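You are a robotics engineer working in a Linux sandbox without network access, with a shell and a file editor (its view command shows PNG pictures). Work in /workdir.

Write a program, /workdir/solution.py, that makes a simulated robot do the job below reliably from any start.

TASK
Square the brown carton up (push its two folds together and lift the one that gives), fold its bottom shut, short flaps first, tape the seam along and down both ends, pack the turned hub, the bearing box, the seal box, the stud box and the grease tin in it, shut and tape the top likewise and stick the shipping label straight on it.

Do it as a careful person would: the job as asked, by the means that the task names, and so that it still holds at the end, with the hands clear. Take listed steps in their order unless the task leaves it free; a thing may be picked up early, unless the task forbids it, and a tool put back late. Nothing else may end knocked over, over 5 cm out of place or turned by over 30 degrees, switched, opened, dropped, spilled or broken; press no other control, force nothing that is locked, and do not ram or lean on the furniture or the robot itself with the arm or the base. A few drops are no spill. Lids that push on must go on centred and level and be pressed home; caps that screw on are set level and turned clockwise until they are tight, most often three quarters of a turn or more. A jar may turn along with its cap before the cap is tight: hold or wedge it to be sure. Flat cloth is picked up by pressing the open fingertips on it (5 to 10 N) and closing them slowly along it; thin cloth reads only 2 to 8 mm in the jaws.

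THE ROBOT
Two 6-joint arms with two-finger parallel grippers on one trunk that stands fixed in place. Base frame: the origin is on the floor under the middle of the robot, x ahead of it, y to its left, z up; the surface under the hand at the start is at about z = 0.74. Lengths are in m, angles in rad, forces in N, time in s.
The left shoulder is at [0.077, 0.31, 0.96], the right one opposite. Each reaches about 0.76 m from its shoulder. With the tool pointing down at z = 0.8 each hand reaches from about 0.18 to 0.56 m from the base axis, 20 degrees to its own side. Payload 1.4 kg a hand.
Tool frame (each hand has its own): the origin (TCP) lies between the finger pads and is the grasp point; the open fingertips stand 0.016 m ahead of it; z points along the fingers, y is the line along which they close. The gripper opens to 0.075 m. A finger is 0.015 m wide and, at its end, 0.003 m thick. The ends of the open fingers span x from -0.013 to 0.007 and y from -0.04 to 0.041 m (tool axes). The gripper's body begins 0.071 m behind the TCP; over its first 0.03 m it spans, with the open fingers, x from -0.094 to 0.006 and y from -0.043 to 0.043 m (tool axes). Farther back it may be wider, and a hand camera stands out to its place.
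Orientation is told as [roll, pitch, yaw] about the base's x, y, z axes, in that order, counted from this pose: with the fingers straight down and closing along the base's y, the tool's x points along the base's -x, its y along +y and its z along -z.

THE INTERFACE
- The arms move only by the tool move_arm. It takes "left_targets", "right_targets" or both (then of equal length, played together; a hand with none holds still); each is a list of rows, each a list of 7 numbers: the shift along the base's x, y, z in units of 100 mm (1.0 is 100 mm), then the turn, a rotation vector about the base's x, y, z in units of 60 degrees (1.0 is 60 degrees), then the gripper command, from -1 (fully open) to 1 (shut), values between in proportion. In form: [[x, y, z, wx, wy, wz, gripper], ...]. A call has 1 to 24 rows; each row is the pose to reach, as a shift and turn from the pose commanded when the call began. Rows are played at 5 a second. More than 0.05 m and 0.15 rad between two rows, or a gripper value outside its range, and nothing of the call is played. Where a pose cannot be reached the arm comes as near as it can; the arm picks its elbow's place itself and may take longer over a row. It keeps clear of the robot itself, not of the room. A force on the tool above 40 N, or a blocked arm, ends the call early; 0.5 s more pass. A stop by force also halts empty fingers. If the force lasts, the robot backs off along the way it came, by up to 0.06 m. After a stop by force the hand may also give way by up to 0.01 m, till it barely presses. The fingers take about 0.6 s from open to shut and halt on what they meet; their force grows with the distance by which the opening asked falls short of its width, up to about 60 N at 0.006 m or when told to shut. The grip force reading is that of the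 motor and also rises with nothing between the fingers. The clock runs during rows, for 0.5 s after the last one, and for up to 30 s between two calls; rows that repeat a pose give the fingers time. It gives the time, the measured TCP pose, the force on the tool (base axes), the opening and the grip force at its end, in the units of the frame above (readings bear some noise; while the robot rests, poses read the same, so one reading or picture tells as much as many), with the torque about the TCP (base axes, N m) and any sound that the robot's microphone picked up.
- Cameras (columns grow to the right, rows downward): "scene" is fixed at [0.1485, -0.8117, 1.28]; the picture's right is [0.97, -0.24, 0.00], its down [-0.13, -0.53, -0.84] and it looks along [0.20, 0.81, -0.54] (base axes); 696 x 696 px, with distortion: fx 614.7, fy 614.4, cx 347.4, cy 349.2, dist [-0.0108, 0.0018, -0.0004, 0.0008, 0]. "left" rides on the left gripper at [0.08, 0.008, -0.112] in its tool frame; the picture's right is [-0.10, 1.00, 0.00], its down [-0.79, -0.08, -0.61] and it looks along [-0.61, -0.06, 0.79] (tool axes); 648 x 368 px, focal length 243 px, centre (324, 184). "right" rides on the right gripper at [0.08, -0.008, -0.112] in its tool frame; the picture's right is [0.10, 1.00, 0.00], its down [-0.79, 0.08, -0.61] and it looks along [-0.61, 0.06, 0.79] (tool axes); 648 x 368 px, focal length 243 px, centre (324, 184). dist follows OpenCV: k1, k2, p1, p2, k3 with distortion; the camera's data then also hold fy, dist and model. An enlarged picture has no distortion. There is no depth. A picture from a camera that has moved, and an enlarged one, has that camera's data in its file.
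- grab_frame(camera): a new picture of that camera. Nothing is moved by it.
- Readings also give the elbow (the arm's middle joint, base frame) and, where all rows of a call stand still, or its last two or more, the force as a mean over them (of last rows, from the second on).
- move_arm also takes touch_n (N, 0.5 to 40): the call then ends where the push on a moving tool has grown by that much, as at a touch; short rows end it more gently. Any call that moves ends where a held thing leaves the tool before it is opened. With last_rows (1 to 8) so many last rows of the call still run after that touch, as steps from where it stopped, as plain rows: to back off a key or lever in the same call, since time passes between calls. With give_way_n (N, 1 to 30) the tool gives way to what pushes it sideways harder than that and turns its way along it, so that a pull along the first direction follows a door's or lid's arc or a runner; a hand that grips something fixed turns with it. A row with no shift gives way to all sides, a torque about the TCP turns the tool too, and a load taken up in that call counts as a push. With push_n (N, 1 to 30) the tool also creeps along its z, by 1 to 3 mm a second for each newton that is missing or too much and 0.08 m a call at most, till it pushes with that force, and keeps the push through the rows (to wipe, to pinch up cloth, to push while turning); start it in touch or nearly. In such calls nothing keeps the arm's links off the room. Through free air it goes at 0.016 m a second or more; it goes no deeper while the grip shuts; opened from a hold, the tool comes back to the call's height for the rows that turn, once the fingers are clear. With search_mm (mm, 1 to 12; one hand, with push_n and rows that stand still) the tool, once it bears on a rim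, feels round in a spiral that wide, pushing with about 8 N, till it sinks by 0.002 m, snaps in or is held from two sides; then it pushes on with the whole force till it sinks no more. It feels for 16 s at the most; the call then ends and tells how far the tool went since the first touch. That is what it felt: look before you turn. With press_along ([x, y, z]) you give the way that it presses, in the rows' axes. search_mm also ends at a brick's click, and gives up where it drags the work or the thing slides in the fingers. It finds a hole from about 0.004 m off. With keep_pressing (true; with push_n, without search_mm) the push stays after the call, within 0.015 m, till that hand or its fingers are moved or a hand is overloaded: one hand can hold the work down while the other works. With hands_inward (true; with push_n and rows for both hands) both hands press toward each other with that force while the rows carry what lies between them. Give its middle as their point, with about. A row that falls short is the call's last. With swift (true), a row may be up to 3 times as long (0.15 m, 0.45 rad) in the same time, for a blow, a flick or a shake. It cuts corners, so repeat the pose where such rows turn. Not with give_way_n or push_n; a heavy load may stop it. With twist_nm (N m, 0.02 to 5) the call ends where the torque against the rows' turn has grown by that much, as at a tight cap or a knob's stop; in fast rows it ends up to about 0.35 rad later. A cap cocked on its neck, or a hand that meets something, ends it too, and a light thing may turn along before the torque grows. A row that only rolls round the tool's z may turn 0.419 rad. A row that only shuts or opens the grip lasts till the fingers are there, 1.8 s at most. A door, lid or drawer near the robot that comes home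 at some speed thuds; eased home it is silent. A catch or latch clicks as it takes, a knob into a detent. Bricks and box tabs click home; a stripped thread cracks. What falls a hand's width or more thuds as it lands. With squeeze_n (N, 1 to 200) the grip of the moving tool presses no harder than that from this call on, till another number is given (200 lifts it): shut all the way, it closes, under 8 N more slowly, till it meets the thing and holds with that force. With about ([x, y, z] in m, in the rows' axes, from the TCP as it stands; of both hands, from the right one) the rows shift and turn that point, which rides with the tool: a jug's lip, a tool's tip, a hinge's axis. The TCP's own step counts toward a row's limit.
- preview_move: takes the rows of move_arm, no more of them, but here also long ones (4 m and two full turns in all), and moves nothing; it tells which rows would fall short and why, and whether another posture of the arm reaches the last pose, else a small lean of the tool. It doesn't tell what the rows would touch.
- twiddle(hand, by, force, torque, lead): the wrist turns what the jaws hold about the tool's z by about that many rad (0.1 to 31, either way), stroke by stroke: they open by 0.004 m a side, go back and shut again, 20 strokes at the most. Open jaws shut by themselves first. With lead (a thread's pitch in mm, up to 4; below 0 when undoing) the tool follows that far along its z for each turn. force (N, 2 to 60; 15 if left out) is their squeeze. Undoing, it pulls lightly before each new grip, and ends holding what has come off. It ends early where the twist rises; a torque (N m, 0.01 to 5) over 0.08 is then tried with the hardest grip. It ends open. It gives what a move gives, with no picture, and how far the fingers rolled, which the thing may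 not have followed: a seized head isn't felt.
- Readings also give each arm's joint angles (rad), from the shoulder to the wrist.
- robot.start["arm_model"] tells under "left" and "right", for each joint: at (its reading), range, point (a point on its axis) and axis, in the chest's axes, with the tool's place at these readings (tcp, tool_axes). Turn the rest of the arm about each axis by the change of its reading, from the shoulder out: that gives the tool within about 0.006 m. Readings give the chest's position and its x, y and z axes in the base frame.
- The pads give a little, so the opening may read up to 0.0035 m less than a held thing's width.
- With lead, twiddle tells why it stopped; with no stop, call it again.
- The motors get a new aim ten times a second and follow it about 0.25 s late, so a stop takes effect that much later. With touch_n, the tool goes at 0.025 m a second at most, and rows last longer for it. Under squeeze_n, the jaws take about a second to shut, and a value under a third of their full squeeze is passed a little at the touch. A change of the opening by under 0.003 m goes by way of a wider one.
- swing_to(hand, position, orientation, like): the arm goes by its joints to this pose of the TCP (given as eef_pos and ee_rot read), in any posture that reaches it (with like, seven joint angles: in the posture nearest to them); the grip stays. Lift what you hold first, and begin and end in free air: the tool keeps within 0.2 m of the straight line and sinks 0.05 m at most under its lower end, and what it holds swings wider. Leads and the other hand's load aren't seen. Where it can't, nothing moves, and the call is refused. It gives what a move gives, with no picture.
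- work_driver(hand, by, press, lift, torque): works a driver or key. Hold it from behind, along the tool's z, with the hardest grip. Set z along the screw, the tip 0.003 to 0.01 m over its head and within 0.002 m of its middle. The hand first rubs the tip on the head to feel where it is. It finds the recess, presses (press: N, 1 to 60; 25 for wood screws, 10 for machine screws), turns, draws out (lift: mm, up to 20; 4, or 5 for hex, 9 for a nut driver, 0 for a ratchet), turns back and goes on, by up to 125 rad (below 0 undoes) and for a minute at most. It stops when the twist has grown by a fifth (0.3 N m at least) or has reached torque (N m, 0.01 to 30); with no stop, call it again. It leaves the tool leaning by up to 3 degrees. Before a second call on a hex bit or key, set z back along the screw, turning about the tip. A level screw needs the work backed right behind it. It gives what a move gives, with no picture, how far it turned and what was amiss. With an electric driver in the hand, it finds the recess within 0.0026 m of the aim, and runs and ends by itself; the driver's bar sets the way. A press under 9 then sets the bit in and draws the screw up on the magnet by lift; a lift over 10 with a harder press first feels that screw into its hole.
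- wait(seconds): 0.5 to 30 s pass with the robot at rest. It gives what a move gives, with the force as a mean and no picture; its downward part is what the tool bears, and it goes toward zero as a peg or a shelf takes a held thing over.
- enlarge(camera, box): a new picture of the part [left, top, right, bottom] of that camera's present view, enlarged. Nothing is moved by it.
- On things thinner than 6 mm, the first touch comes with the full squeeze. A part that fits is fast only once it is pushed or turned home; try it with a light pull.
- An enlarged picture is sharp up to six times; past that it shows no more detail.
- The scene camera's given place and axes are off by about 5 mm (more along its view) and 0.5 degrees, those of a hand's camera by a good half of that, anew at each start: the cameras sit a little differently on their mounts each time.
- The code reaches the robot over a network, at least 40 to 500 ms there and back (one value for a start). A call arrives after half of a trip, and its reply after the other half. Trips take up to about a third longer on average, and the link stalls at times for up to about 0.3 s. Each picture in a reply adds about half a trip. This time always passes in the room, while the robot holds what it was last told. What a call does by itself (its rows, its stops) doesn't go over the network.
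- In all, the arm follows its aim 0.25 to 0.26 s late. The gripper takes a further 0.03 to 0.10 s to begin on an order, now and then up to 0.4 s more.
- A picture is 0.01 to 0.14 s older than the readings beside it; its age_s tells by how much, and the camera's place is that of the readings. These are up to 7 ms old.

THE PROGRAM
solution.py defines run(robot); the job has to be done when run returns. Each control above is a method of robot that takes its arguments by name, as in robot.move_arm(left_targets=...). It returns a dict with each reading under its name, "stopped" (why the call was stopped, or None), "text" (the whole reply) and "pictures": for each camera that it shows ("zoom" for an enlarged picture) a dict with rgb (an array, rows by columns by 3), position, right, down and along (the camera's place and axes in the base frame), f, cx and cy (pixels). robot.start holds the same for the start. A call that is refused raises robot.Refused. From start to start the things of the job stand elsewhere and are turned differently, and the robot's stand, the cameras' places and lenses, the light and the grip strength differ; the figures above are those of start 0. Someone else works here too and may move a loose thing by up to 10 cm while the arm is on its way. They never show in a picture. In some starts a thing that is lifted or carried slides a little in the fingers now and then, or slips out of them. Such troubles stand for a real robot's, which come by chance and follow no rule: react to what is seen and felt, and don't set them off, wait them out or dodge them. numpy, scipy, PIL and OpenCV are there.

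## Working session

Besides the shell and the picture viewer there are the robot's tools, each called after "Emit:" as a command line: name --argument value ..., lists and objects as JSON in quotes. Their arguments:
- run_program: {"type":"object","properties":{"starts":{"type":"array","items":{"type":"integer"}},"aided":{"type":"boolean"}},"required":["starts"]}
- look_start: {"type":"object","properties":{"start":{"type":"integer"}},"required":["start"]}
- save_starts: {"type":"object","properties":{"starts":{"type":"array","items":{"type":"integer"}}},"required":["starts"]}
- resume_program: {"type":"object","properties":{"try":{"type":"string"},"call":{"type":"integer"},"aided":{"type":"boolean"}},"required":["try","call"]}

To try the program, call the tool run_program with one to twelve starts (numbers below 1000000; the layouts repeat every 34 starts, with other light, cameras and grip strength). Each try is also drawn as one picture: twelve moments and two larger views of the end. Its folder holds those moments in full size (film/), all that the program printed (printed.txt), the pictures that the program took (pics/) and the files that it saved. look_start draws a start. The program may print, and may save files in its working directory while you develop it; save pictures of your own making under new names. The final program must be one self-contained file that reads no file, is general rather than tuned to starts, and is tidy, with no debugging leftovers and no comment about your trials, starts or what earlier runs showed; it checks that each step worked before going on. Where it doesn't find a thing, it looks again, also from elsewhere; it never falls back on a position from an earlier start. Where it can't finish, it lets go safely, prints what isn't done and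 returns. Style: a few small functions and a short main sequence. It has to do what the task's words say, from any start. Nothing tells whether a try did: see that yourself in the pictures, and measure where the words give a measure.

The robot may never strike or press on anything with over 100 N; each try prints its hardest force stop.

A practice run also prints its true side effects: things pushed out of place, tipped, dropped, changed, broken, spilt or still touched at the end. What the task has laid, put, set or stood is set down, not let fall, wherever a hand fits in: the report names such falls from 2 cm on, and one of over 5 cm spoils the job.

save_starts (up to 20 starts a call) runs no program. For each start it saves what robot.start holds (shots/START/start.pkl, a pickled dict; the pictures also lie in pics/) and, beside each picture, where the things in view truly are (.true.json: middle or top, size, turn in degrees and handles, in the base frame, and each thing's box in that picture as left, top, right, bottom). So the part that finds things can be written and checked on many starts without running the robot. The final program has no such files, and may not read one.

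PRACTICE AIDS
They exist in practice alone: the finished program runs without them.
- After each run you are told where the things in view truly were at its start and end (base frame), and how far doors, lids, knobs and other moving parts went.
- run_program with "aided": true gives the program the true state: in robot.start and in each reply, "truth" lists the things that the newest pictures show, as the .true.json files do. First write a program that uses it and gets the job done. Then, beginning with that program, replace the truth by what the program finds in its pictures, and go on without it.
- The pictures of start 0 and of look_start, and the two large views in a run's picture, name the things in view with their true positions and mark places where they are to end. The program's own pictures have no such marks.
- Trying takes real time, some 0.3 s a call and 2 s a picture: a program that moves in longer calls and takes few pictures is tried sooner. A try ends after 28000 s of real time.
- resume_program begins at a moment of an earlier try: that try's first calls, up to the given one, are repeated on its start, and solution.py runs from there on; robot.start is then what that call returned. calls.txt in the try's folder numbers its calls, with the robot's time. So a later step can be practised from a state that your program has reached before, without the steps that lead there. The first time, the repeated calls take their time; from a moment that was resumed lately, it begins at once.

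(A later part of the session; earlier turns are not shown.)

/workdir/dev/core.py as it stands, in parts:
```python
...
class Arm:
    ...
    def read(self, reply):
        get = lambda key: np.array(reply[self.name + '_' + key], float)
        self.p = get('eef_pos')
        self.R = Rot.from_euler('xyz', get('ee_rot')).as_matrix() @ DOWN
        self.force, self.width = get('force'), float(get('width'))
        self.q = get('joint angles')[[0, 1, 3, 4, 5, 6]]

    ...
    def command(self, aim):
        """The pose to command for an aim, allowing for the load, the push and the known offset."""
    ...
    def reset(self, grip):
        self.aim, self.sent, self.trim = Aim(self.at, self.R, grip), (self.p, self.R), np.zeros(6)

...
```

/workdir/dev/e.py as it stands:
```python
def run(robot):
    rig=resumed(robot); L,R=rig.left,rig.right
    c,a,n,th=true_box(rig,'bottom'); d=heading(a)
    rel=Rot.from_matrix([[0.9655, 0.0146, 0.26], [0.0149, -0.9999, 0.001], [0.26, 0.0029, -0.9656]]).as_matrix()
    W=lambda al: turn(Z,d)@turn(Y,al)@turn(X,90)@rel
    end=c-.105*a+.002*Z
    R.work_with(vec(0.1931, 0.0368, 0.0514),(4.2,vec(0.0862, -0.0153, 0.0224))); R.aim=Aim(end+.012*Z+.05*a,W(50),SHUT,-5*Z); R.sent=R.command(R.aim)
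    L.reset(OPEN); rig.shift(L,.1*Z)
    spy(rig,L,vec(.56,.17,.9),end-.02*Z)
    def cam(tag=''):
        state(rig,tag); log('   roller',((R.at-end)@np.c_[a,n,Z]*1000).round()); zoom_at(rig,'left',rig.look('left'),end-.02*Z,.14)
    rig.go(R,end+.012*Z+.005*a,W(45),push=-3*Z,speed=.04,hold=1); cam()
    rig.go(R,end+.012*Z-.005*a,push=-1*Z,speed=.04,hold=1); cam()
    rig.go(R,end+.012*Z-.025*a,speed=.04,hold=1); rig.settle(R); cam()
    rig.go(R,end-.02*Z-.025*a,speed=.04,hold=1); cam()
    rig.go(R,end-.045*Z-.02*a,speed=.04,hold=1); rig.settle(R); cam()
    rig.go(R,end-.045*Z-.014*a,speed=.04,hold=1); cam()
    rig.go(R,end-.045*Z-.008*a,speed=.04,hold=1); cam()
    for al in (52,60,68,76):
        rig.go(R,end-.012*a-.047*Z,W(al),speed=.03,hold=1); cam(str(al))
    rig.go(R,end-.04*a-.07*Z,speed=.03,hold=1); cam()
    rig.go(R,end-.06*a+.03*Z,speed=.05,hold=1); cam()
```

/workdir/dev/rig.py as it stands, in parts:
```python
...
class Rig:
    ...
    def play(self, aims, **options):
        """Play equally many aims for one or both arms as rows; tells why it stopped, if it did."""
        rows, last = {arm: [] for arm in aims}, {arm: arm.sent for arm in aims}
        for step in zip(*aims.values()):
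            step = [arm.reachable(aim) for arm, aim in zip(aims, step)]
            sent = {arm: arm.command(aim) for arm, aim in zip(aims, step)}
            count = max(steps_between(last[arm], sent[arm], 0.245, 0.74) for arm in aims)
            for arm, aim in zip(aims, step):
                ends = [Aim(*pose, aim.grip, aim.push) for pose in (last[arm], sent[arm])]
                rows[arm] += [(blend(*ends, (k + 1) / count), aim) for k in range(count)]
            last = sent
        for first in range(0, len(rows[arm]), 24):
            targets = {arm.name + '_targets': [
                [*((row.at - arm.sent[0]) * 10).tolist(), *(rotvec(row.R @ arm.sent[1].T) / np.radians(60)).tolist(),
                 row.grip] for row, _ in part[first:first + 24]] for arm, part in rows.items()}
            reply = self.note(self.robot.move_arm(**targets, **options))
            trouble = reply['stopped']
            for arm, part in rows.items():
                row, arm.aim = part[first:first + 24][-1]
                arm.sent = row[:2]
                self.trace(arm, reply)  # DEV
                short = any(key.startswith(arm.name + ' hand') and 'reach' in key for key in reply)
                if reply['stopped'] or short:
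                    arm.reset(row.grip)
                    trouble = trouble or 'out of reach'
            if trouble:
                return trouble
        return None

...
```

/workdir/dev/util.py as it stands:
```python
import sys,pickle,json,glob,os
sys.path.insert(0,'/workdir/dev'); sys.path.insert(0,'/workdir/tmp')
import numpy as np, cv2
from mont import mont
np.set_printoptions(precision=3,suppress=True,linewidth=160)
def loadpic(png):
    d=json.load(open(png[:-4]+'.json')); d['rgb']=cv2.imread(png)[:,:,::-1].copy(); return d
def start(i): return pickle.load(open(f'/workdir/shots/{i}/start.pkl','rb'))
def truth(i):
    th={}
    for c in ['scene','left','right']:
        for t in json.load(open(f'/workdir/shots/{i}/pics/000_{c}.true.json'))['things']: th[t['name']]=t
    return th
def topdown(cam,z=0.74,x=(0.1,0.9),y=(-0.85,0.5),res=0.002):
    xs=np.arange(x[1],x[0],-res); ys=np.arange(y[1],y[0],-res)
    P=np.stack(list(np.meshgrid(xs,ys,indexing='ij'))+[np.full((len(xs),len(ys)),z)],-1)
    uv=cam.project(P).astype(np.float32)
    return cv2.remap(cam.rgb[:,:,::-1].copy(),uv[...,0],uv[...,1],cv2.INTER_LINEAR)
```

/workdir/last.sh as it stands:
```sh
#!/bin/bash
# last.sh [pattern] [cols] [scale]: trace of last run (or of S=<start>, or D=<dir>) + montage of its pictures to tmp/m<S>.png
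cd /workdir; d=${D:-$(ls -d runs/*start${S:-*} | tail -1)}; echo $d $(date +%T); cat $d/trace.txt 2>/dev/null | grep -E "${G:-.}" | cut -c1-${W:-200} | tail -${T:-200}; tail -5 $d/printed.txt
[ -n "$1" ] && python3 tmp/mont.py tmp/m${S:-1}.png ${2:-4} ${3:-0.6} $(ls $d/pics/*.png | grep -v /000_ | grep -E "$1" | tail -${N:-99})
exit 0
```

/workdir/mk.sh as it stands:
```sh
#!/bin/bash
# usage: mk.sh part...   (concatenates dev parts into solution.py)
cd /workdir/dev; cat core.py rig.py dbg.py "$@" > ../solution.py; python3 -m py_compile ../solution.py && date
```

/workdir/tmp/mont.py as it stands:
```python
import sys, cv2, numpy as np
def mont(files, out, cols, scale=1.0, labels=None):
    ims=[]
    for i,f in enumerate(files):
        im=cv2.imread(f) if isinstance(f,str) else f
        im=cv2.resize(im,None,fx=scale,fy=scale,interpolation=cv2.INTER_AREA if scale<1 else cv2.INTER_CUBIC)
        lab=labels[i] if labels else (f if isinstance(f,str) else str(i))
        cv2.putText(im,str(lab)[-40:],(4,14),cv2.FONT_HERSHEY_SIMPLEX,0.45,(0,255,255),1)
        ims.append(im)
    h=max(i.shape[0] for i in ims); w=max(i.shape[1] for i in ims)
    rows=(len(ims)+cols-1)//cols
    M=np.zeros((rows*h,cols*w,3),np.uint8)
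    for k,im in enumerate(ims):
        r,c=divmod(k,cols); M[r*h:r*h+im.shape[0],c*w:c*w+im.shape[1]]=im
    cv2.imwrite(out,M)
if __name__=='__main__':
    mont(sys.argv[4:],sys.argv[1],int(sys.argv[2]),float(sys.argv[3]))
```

Emit:
resume_program --try "026_start41" --call 166 --aided true

```text
start 41: the program ran to its end; ended at 306 s after 57 calls; force stops 0; side effects: kit gun is still touched; picture: runs/027_start41/film.png
truly, at the start (base frame, m): brown carton middle [0.45, -0.125, 0.742], turned -90.0 degrees; turned hub middle [0.49, 0.199, 0.755], turned 74.0 degrees; brown carton inside top [0.41, -0.125, 0.818], turned -90.0 degrees; bearing box middle [0.346, 0.024, 0.75], turned 169.0 degrees; seal box middle [0.321, 0.172, 0.751], turned 34.0 degrees; stud box middle [0.478, 0.04, 0.754], turned -144.0 degrees; grease tin middle [0.338, 0.253, 0.753], turned -25.0 degrees; shipping label middle [0.568, 0.11, 0.815], turned -90.0 degrees; brown carton left bottom flap middle [0.37, -0.095, 0.748], turned to 0.0 degrees (shut 90.0, open 0.0); brown carton front bottom flap middle [0.366, -0.125, 0.742], turned to 0.0 degrees (shut 90.0, open 0.0); brown carton back bottom flap middle [0.366, -0.275, 0.751], turned to 0.0 degrees (shut 90.0, open 0.0); brown carton left wall middle [0.45, -0.095, 0.748], turned to 2.0 degrees (shut 90.0, open 0.0); brown carton right bottom flap middle [0.37, -0.305, 0.744], turned to -0.0 degrees (shut 90.0, open 0.0); brown carton back wall middle [0.45, -0.275, 0.751], turned to 178.0 degrees (shut 90.0, open 0.0); brown carton right wall middle [0.45, -0.305, 0.744], turned to 2.0 degrees (shut 90.0, open 0.0); brown carton left top flap middle [0.53, -0.095, 0.748], turned to 0.0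 degrees (shut 90.0, open 0.0)
truly, at the end (base frame, m): brown carton middle [0.346, -0.13, 0.861], turned -100.0 degrees; brown carton inside top [0.421, -0.143, 0.901], turned -100.0 degrees; bearing box middle [0.345, 0.031, 0.75], turned 174.0 degrees; seal box middle [0.321, 0.172, 0.751], turned 34.0 degrees; grease tin middle [0.338, 0.253, 0.753], turned -25.0 degrees; red tape gun middle [0.427, -0.035, 1.124], turned -93.0 degrees; brown carton left wall middle [0.439, -0.039, 0.861], turned to 89.1 degrees (shut 90.0, open 0.0); brown carton left bottom flap middle [0.432, -0.076, 0.903], turned to 90.2 degrees (shut 90.0, open 0.0); brown carton left top flap middle [0.439, -0.039, 0.782], turned to 0.2 degrees (shut 90.0, open 0.0); brown carton back bottom flap middle [0.459, -0.152, 0.907], turned to 90.0 degrees (shut 90.0, open 0.0); brown carton front bottom flap middle [0.383, -0.137, 0.907], turned to 90.3 degrees (shut 90.0, open 0.0); brown carton back wall middle [0.497, -0.158, 0.861], turned to 90.9 degrees (shut 90.0, open 0.0); brown carton back top flap middle [0.497, -0.158, 0.778], turned to 0.3 degrees (shut 90.0, open 0.0); brown carton front top flap middle [0.346, -0.13, 0.778], turned to 0.7 degrees (shut 90.0, open 0.0); brown carton right bottom flap middle [0.41, -0.212, 0.903], turned to 90.1 degrees (shut 90.0, open 0.0); brown carton right wall middle [0.404, -0.25, 0.861], turned to 89.1 degrees (shut 90.0, open 0.0)
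truly, parts that move: brown carton left bottom flap turns from 90 (shut) to 0 (open) degrees: 0 at the start, 0 to 90.3 on the way, 90.2 at the end; brown carton front bottom flap turns from 90 (shut) to 0 (open) degrees: 0 at the start, 0 to 90.3 on the way, 90.3 at the end; brown carton back bottom flap turns from 90 (shut) to 0 (open) degrees: 0 at the start, 0 to 90.3 on the way, 90 at the end; brown carton left wall turns from 90 (shut) to 0 (open) degrees: 2 at the start, 2 to 89.2 on the way, 89.1 at the end; brown carton right bottom flap turns from 90 (shut) to 0 (open) degrees: -0 at the start, -0 to 90.1 on the way, 90.1 at the end; brown carton back wall turns from 90 (shut) to 0 (open) degrees: 178 at the start, 90.8 to 178 on the way, 90.9 at the end; brown carton right wall turns from 90 (shut) to 0 (open) degrees: 2 at the start, 2 to 89.2 on the way, 89.1 at the end; brown carton left top flap turns from 90 (shut) to 0 (open) degrees: 0 at the start, 0 to 0.2 on the way, 0.2 at the end
```

```bash
cd /workdir && S=41 G='^[LR] |roller' ./last.sh zoom 4 0.6; grep '##' runs/027*/trace.txt | cut -c1-60
```

```text
runs/027_start41 14:42:41
L t263 at 497,247,946 e -1,-1,-3 d 0,1,0 F 1,0,-2 w74.7 
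L t268 at 459,101,912 e 0,-1,1 d 0,0,1 F 3,0,0 w74.7 
L t271 at 483,39,914 e -1,-1,2 d 0,1,0 F -5,0,0 w74.7 
R t272 at 430,-90,920 e -6,-44,-1 d 4,0,-2 F -1,-2,-1 w21.8  right hand out of reach, approached as far as the arm can:row 1 (row 1: the arm would meet the other arm; short by 0.004 m and 0.0 rad)
   roller [50.  2. 11.]
R t275 at 435,-68,923 e -2,-33,2 d 2,-1,-2 F 0,-1,-5 w21.8  right hand out of reach, approached as far as the arm can:row 3 (row 3: the arm would meet the other arm; short by 0.008 m and 0.0 rad)
   roller [28.  3. 14.]
R t277 at 440,-68,943 e -1,-52,22 d -2,-2,-5 F 0,-1,-5 w21.8  right hand out of reach, approached as far as the arm can:row 2 (row 2: the arm would meet the other arm; short by 0.004 m and 0.0 rad)
   roller [27.  8. 34.]
R t280 at 439,-77,957 e -1,-61,68 d -2,-2,-2 F 1,1,-4 w21.8  right hand out of reach, approached as far as the arm can:row 2 (row 2: the arm would meet the other arm; short by 0.006 m and 0.0 rad)
   roller [35.  9. 48.]
R t283 at 435,-89,970 e -5,-68,106 d -2,-1,-2 F 0,2,-4 w21.8  right hand out of reach, approached as far as the arm can:row 3 (row 3: the arm would meet the other arm; short by 0.01 m and 0.0 rad)
   roller [48.  7. 61.]
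R t285 at 434,-97,981 e -5,-71,117 d -1,-2,-3 F 2,4,-3 w21.8  right hand out of reach, approached as far as the arm can:row 1 (row 1: joint 5 at its end (1 is at the shoulder); short by 0.003 m and 0.
   roller [57.  7. 72.]
R t288 at 433,-101,986 e -5,-68,122 d -1,0,-2 F 0,2,-3 w21.8  right hand out of reach, approached as far as the arm can:row 1 (row 1: joint 5 at its end (1 is at the shoulder); short by 0.011 m and 0.
   roller [60.  7. 77.]
R t290 at 433,-103,990 e -6,-74,128 d -8,-7,-7 F 0,2,-3 w21.8  right hand out of reach, approached as far as the arm can:row 1 (row 1: joint 5 at its end (1 is at the shoulder); short by 0.011 m and 0
   roller [62.  7. 81.]
R t292 at 431,-110,998 e -7,-82,136 d -16,-6,-7 F 1,2,-2 w21.8  right hand out of reach, approached as far as the arm can:row 1 (row 1: joint 5 at its end (1 is at the shoulder); short by 0.008 m and 
   roller [70.  7. 89.]
R t295 at 428,-117,1005 e -11,-88,143 d -24,-4,-9 F 0,2,-3 w21.8  right hand out of reach, approached as far as the arm can:row 1 (row 1: joint 5 at its end (1 is at the shoulder); short by 0.008 m an
   roller [77.  5. 96.]
R t297 at 426,-122,1008 e -13,-93,146 d -32,-2,-10 F 1,0,-5 w21.8  right hand out of reach, approached as far as the arm can:row 1 (row 1: joint 5 at its end (1 is at the shoulder); short by 0.008 m a
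   roller [82.  3. 99.]
R t302 at 426,-102,983 e -11,-60,88 d 0,0,-2 F -1,-4,-6 w21.8  right hand out of reach, approached as far as the arm can:row 11 (row 11: the arm would meet the other arm; short by 0.006 m and 0.017 ra
   roller [62.  0. 74.]
R t304 at 425,-105,990 e -22,-123,51 d -1,1,-12 F -1,-5,-6 w21.8  right hand out of reach, approached as far as the arm can:row 1 (row 1: joint 5 at its end (1 is at the shoulder); short by 0.007 m an
   roller [65. -0. 81.]
## 213  front [0.346, -0.13, 0.861] yaw -100.0 tilt 90 bbf=9
## 217  front [0.346, -0.13, 0.861] yaw -100.0 tilt 90 bbf=9
## 221  front [0.346, -0.13, 0.861] yaw -100.0 tilt 90 bbf=9
## 225  front [0.346, -0.13, 0.861] yaw -100.0 tilt 90 bbf=9
## 229  front [0.346, -0.13, 0.861] yaw -100.0 tilt 90 bbf=9
## 233  front [0.346, -0.13, 0.861] yaw -100.0 tilt 90 bbf=9
## 237  front [0.346, -0.13, 0.861] yaw -100.0 tilt 90 bbf=9
## 241 52 front [0.346, -0.13, 0.861] yaw -100.0 tilt 90 bbf
## 245 60 front [0.346, -0.13, 0.861] yaw -100.0 tilt 90 bbf
## 249 68 front [0.346, -0.13, 0.861] yaw -100.0 tilt 90 bbf
## 253 76 front [0.346, -0.13, 0.861] yaw -100.0 tilt 90 bbf
## 257  front [0.346, -0.13, 0.861] yaw -100.0 tilt 90 bbf=9
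## 261  front [0.346, -0.13, 0.861] yaw -100.0 tilt 90 bbf=9
```

View /workdir/tmp/m41.png

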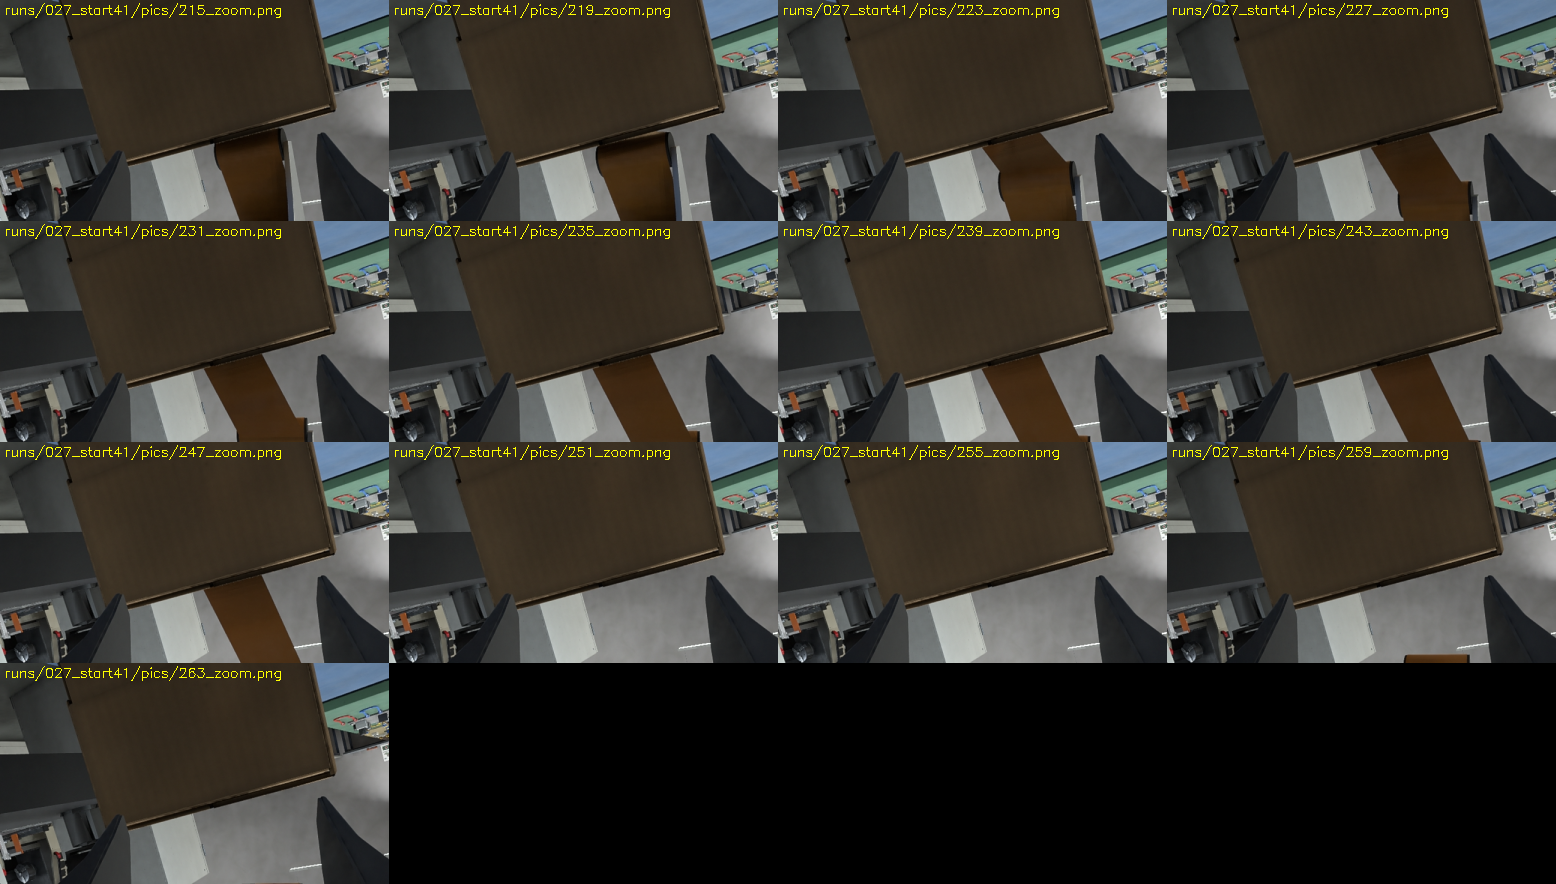

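```bash
cd /workdir && sed -i 's/spy(rig,L,vec(.56,.17,.9),end-.02\*Z)/spy(rig,L,vec(.52,.40,.92),end-.02*Z)/' dev/e.py && python3 - <<'EOF'
s=open('/workdir/dev/rig.py').read()
s=s.replace("""                    arm.reset(row.grip)
""","""                    arm.reset(row.grip)
                    if not reply['stopped']:
                        arm.sent = arm.command(arm.aim)
""")
open('/workdir/dev/rig.py','w').write(s)
EOF
./mk.sh st.py e.py
```

```text
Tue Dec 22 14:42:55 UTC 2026
```

Emit:
resume_program --try "026_start41" --call 166 --aided true

```text
start 41: the program ran to its end; ended at 318 s after 61 calls; force stops 0; side effects: kit gun is still touched; picture: runs/028_start41/film.png
truly, at the start (base frame, m): brown carton middle [0.45, -0.125, 0.742], turned -90.0 degrees; turned hub middle [0.49, 0.199, 0.755], turned 74.0 degrees; brown carton inside top [0.41, -0.125, 0.818], turned -90.0 degrees; bearing box middle [0.346, 0.024, 0.75], turned 169.0 degrees; seal box middle [0.321, 0.172, 0.751], turned 34.0 degrees; stud box middle [0.478, 0.04, 0.754], turned -144.0 degrees; grease tin middle [0.338, 0.253, 0.753], turned -25.0 degrees; shipping label middle [0.568, 0.11, 0.815], turned -90.0 degrees; brown carton left bottom flap middle [0.37, -0.095, 0.748], turned to 0.0 degrees (shut 90.0, open 0.0); brown carton front bottom flap middle [0.366, -0.125, 0.742], turned to 0.0 degrees (shut 90.0, open 0.0); brown carton back bottom flap middle [0.366, -0.275, 0.751], turned to 0.0 degrees (shut 90.0, open 0.0); brown carton left wall middle [0.45, -0.095, 0.748], turned to 2.0 degrees (shut 90.0, open 0.0); brown carton right bottom flap middle [0.37, -0.305, 0.744], turned to -0.0 degrees (shut 90.0, open 0.0); brown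 carton back wall middle [0.45, -0.275, 0.751], turned to 178.0 degrees (shut 90.0, open 0.0); brown carton right wall middle [0.45, -0.305, 0.744], turned to 2.0 degrees (shut 90.0, open 0.0); brown carton left top flap middle [0.53, -0.095, 0.748], turned to 0.0 degrees (shut 90.0, open 0.0)
truly, at the end (base frame, m): brown carton middle [0.343, -0.146, 0.861], turned -99.0 degrees; turned hub middle [0.49, 0.199, 0.755], turned 74.0 degrees; brown carton inside top [0.419, -0.157, 0.901], turned -99.0 degrees; bearing box middle [0.345, 0.031, 0.75], turned 174.0 degrees; seal box middle [0.321, 0.172, 0.751], turned 34.0 degrees; stud box middle [0.479, 0.045, 0.754], turned -147.0 degrees; grease tin middle [0.338, 0.253, 0.753], turned -25.0 degrees; shipping label middle [0.568, 0.11, 0.815], turned -90.0 degrees; red tape gun middle [0.448, 0.0, 1.091], turned -82.0 degrees; label feeder middle [0.601, 0.11, 0.777], turned -90.0 degrees; brown carton left bottom flap middle [0.429, -0.09, 0.903], turned to 90.0 degrees (shut 90.0, open 0.0); brown carton left wall middle [0.435, -0.053, 0.861], turned to 89.1 degrees (shut 90.0, open 0.0); brown carton front bottom flap middle [0.381, -0.151, 0.907], turned to 90.3 degrees (shut 90.0, open 0.0); brown carton back bottom flap middle [0.457, -0.165, 0.907], turned to 89.9 degrees (shut 90.0, open 0.0); brown carton back wall middle [0.495, -0.171, 0.861], turned to 90.9 degrees (shut 90.0, open 0.0); brown carton left top flap middle [0.435, -0.053, 0.782], turned to 0.2 degrees (shut 90.0, open 0.0)
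truly, parts that move: brown carton left bottom flap turns from 90 (shut) to 0 (open) degrees: 0 at the start, 0 to 90.3 on the way, 90 at the end; brown carton front bottom flap turns from 90 (shut) to 0 (open) degrees: 0 at the start, 0 to 90.3 on the way, 90.3 at the end; brown carton back bottom flap turns from 90 (shut) to 0 (open) degrees: 0 at the start, 0 to 90.1 on the way, 89.9 at the end; brown carton left wall turns from 90 (shut) to 0 (open) degrees: 2 at the start, 2 to 89.1 on the way, 89.1 at the end; brown carton right bottom flap turns from 90 (shut) to 0 (open) degrees: -0 at the start, -0 to 90.1 on the way, 90 at the end; brown carton back wall turns from 90 (shut) to 0 (open) degrees: 178 at the start, 90.9 to 178 on the way, 90.9 at the end; brown carton right wall turns from 90 (shut) to 0 (open) degrees: 2 at the start, 2 to 2 on the way, 2 at the end; brown carton left top flap turns from 90 (shut) to 0 (open) degrees: 0 at the start, 0 to 0.2 on the way, 0.2 at the end
```

```bash
cd /workdir && S=41 W=130 G='^[LR] |roller' ./last.sh zoom 4 0.6; grep '##' runs/028*/trace.txt | cut -c1-60
```

```text
runs/028_start41 14:44:49
L t263 at 497,249,946 e -1,1,-3 d 0,1,0 F 1,-1,-2 w74.7 
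L t268 at 447,249,925 e -1,-1,-3 d -1,1,1 F -1,-1,0 w74.7 
L t271 at 491,252,926 e -1,0,-2 d -1,0,1 F 2,0,1 w74.7 
R t273 at 436,-49,922 e 1,-4,1 d -1,0,0 F 0,-1,-3 w21.8  heard:rip
   roller [ 9.  1. 13.]
R t276 at 440,-40,922 e 3,-4,1 d -1,-1,-1 F 0,0,-5 w21.8 
   roller [-1.  3. 13.]
R t279 at 445,-17,927 e 4,-1,6 d 0,-1,0 F -1,-1,-4 w21.8 
R t280 at 441,-16,923 e 0,0,2 d 0,0,0 F -2,-3,-5 w21.8 
R t281 at 440,-16,920 e -1,0,-1 d 0,0,0 F 2,3,-3 w21.8 
   roller [-25.  -1.  11.]
R t284 at 438,-17,882 e -3,-1,-7 d -1,1,0 F 1,1,-4 w21.8 
   roller [-23.  -2. -27.]
R t288 at 438,-21,857 e -2,0,-7 d -1,1,0 F 0,2,-4 w21.8 
R t289 at 439,-20,863 e 0,1,-1 d 0,0,0 F 0,2,-4 w21.8 
R t290 at 440,-22,864 e 0,-1,0 d 0,0,0 F 0,1,-4 w21.8 
   roller [-19.  -0. -45.]
R t292 at 439,-25,864 e 0,2,0 d 0,0,0 F 0,2,-4 w21.8 
   roller [-16.  -0. -45.]
R t295 at 437,-29,863 e 0,4,-1 d 0,0,0 F -1,1,-3 w21.8 
   roller [-12.  -1. -46.]
R t298 at 438,-28,865 e 0,0,3 d 0,0,0 F 0,-1,-4 w21.8 
   roller [-12.  -0. -44.]
R t302 at 439,-25,862 e 1,3,0 d 0,0,0 F 0,1,-4 w21.8 
   roller [-15.   0. -47.]
R t305 at 440,-23,865 e 1,6,3 d 1,0,0 F -2,-2,-5 w21.8 
   roller [-18.   0. -44.]
R t309 at 441,-19,867 e 3,10,5 d 2,-1,0 F 0,1,-2 w21.8 
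   roller [-22.   1. -42.]
R t312 at 446,5,848 e 3,6,9 d 2,-1,0 F -1,-1,-3 w21.8  heard:snap
   roller [-47.   2. -61.]
R t317 at 449,18,944 e 2,-1,5 d 1,0,0 F 0,-1,-5 w21.8 
   roller [-60.   2.  35.]
## 214  front [0.346, -0.13, 0.861] yaw -100.0 tilt 90 bbf=9
## 218  front [0.346, -0.13, 0.861] yaw -100.0 tilt 90 bbf=9
## 224  front [0.346, -0.13, 0.861] yaw -100.0 tilt 90 bbf=9
## 228  front [0.346, -0.13, 0.861] yaw -100.0 tilt 90 bbf=9
## 234  front [0.346, -0.13, 0.861] yaw -100.0 tilt 90 bbf=9
## 238  front [0.345, -0.132, 0.861] yaw -99.0 tilt 90 bbf=9
## 242  front [0.344, -0.137, 0.861] yaw -99.0 tilt 90 bbf=9
## 246 52 front [0.344, -0.138, 0.861] yaw -99.0 tilt 90 bbf
## 250 60 front [0.344, -0.139, 0.861] yaw -99.0 tilt 90 bbf
## 254 68 front [0.343, -0.141, 0.861] yaw -99.0 tilt 90 bbf
## 258 76 front [0.343, -0.145, 0.861] yaw -99.0 tilt 90 bbf
## 262  front [0.343, -0.146, 0.861] yaw -99.0 tilt 90 bbf=8
## 266  front [0.343, -0.146, 0.861] yaw -99.0 tilt 90 bbf=8
```

View /workdir/tmp/m41.png

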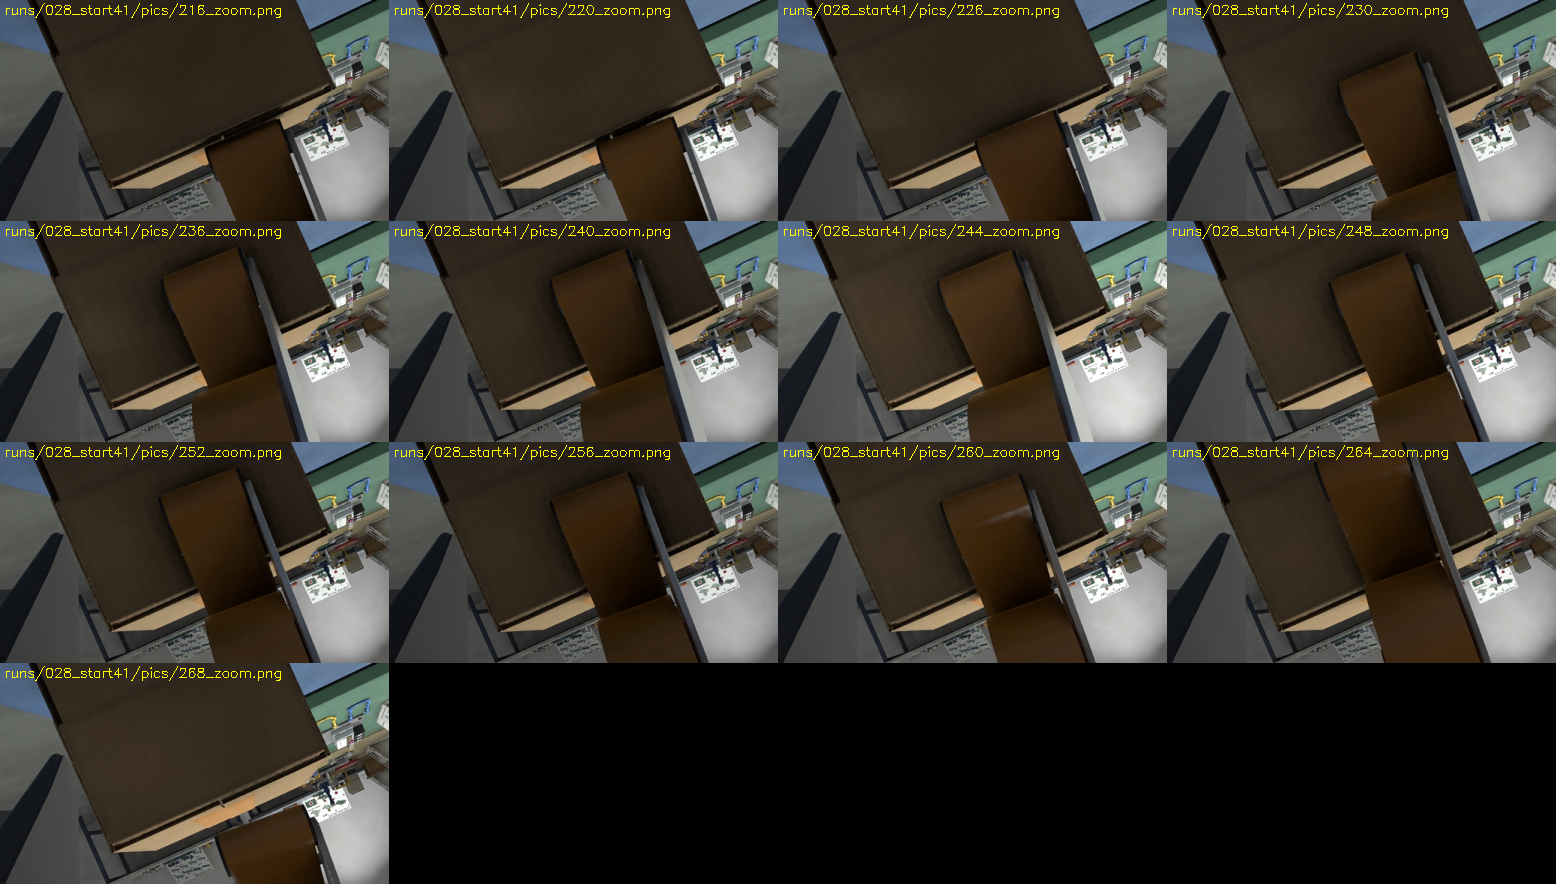

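```bash
cd /workdir && grep -c snap runs/027*/trace.txt; grep -n snap runs/027*/trace.txt | cut -c1-60
python3 - <<'EOF'
import sys; sys.path.insert(0,'dev')
from util import *
s=start(0); print(s['arm_model']['right']['range'])
for i in range(34):
    t=truth(i); f=lambda k:(t[k]['centre'][:2],t[k]['yaw']) if k in t else None
    print(i,f('brown carton'),f('shipping label'),[t[k]['centre'][:2] for k in ('turned hub','bearing box','seal box','stud box','grease tin') if k in t])
EOF
```

```text
1
33:R t295 at 428,-117,1005 e -11,-88,143 d -24,-4,-9 F 0,2,-
[[-2.58309, 3.01942], [-1.53589, 2.05949], [0.0, 0.0], [0.03491, 3.05433], [-1.53589, 1.53589], [0.03491, 3.10669], [-2.05949, 2.05949]]
0 ([0.311, -0.149], -84.0) ([0.532, 0.105], -76.0) [[0.426, 0.008], [0.262, 0.051], [0.43, 0.105], [0.301, 0.24], [0.476, 0.255]]
1 ([0.422, -0.203], -124.0) ([0.553, 0.052], -78.0) [[0.276, 0.132], [0.42, 0.119], [0.284, 0.216], [0.367, 0.0], [0.547, 0.185]]
2 ([0.491, -0.215], -77.0) ([0.627, 0.012], -91.0) [[0.625, 0.142], [0.466, -0.032], [0.521, 0.149], [0.546, 0.028], [0.431, 0.195]]
3 ([0.506, -0.262], -104.0) ([0.658, 0.012], -79.0) [[0.505, 0.071], [0.443, 0.238], [0.614, 0.171], [0.546, -0.056], [0.408, -0.012]]
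4 ([0.474, -0.267], -86.0) ([0.541, -0.052], -90.0) [[0.462, 0.017], [0.426, -0.063], [0.343, 0.053], [0.619, -0.265], [0.55, 0.071]]
5 ([0.426, -0.245], -76.0) ([0.585, 0.074], -77.0) [[0.355, 0.107], [0.375, -0.073], [0.453, 0.068], [0.492, -0.043], [0.441, 0.168]]
6 ([0.432, -0.272], -62.0) ([0.606, -0.025], -68.0) [[0.476, 0.066], [0.589, -0.161], [0.392, 0.124], [0.387, -0.035], [0.481, 0.17]]
7 ([0.45, -0.125], -90.0) ([0.568, 0.11], -90.0) [[0.49, 0.199], [0.346, 0.024], [0.321, 0.172], [0.478, 0.04], [0.338, 0.253]]
8 ([0.517, -0.201], -115.0) ([0.608, 0.015], -68.0) [[0.406, -0.018], [0.495, 0.118], [0.595, 0.198], [0.39, 0.242], [0.508, 0.02]]
9 ([0.413, -0.179], -86.0) ([0.555, 0.022], -96.0) [[0.443, 0.078], [0.345, 0.004], [0.355, 0.255], [0.474, 0.183], [0.337, 0.118]]
10 ([0.52, -0.295], -108.0) ([0.643, -0.04], -99.0) [[0.431, -0.128], [0.511, -0.004], [0.642, 0.101], [0.462, 0.141], [0.408, 0.018]]
11 ([0.467, -0.06], -95.0) ([0.523, 0.165], -67.0) [[0.296, 0.289], [0.304, 0.059], [0.327, 0.199], [0.419, 0.117], [0.409, 0.257]]
12 ([0.425, -0.284], -79.0) ([0.599, -0.008], -81.0) [[0.307, -0.131], [0.398, -0.075], [0.445, 0.143], [0.485, 0.016], [0.347, 0.207]]
13 ([0.377, -0.083], -87.0) ([0.555, 0.121], -84.0) [[0.391, 0.209], [0.258, 0.042], [0.476, 0.271], [0.335, 0.116], [0.305, 0.294]]
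14 None ([0.535, 0.137], -93.0) [[0.354, 0.255], [0.268, 0.036], [0.299, 0.161], [0.445, 0.055], [0.254, 0.247]]
15 ([0.438, -0.192], -60.0) ([0.621, 0.076], -107.0) [[0.43, 0.167], [0.51, 0.074], [0.573, 0.223], [0.415, -0.011], [0.438, 0.271]]
16 None ([0.517, 0.152], -102.0) [[0.271, 0.147], [0.281, 0.067], [0.406, 0.213], [0.384, 0.005], [0.292, 0.25]]
17 ([0.494, -0.157], -92.0) ([0.664, 0.057], -102.0) [[0.69, 0.173], [0.426, 0.066], [0.515, 0.319], [0.525, 0.075], [0.572, 0.223]]
18 ([0.445, -0.283], -91.0) ([0.618, -0.04], -90.0) [[0.355, 0.15], [0.372, -0.126], [0.487, -0.094], [0.546, 0.077], [0.43, 0.089]]
19 ([0.4, -0.175], -90.0) ([0.518, 0.06], -90.0) [[0.557, -0.091], [0.255, 0.256], [0.27, 0.089], [0.431, 0.074], [0.488, 0.173]]
20 ([0.499, -0.267], -80.0) ([0.599, -0.015], -97.0) [[0.631, 0.13], [0.393, -0.032], [0.451, 0.218], [0.49, -0.05], [0.489, 0.056]]
21 ([0.407, -0.202], -76.0) ([0.471, 0.008], -88.0) [[0.374, -0.011], [0.269, -0.052], [0.356, 0.095], [0.496, 0.227], [0.358, 0.172]]
22 ([0.48, -0.3], -101.0) ([0.612, -0.092], -88.0) [[0.488, 0.021], [0.382, -0.009], [0.405, 0.1], [0.429, -0.116], [0.621, 0.025]]
23 None ([0.584, 0.057], -91.0) [[0.505, 0.188], [0.313, 0.044], [0.394, 0.201], [0.455, 0.097], [0.474, 0.32]]
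24 ([0.454, -0.247], -83.0) ([0.588, -0.038], -87.0) [[0.556, 0.134], [0.408, -0.052], [0.382, 0.078], [0.5, 0.004], [0.465, 0.123]]
25 ([0.458, -0.148], -90.0) ([0.604, 0.104], -95.0) [[0.463, 0.252], [0.614, 0.219], [0.363, 0.161], [0.463, 0.052], [0.339, 0.003]]
26 ([0.394, -0.086], -86.0) ([0.506, 0.169], -82.0) [[0.529, 0.292], [0.315, 0.09], [0.413, 0.25], [0.409, 0.157], [0.327, 0.258]]
27 ([0.478, -0.26], -78.0) ([0.613, 0.017], -71.0) [[0.436, -0.049], [0.35, 0.037], [0.434, 0.06], [0.426, 0.148], [0.303, 0.185]]
28 ([0.5, -0.175], -90.0) ([0.618, 0.06], -90.0) [[0.536, 0.127], [0.668, -0.048], [0.427, 0.252], [0.533, 0.028], [0.391, 0.077]]
29 ([0.477, -0.132], -80.0) ([0.563, 0.114], -104.0) [[0.415, 0.176], [0.345, 0.073], [0.418, 0.277], [0.454, 0.059], [0.512, 0.245]]
30 ([0.45, -0.075], -90.0) ([0.568, 0.16], -90.0) [[0.363, 0.356], [0.379, 0.093], [0.45, 0.259], [0.48, 0.133], [0.31, 0.267]]
31 ([0.421, -0.127], -75.0) ([0.609, 0.15], -95.0) [[0.629, -0.131], [0.367, 0.075], [0.372, 0.24], [0.472, 0.111], [0.461, 0.258]]
32 ([0.497, -0.202], -101.0) ([0.568, 0.017], -70.0) [[0.572, 0.158], [0.331, 0.149], [0.354, -0.027], [0.436, 0.189], [0.313, 0.247]]
33 None ([0.585, 0.205], -63.0) [[0.428, 0.314], [0.338, -0.024], [0.43, 0.102], [0.404, 0.193], [0.347, 0.331]]
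```

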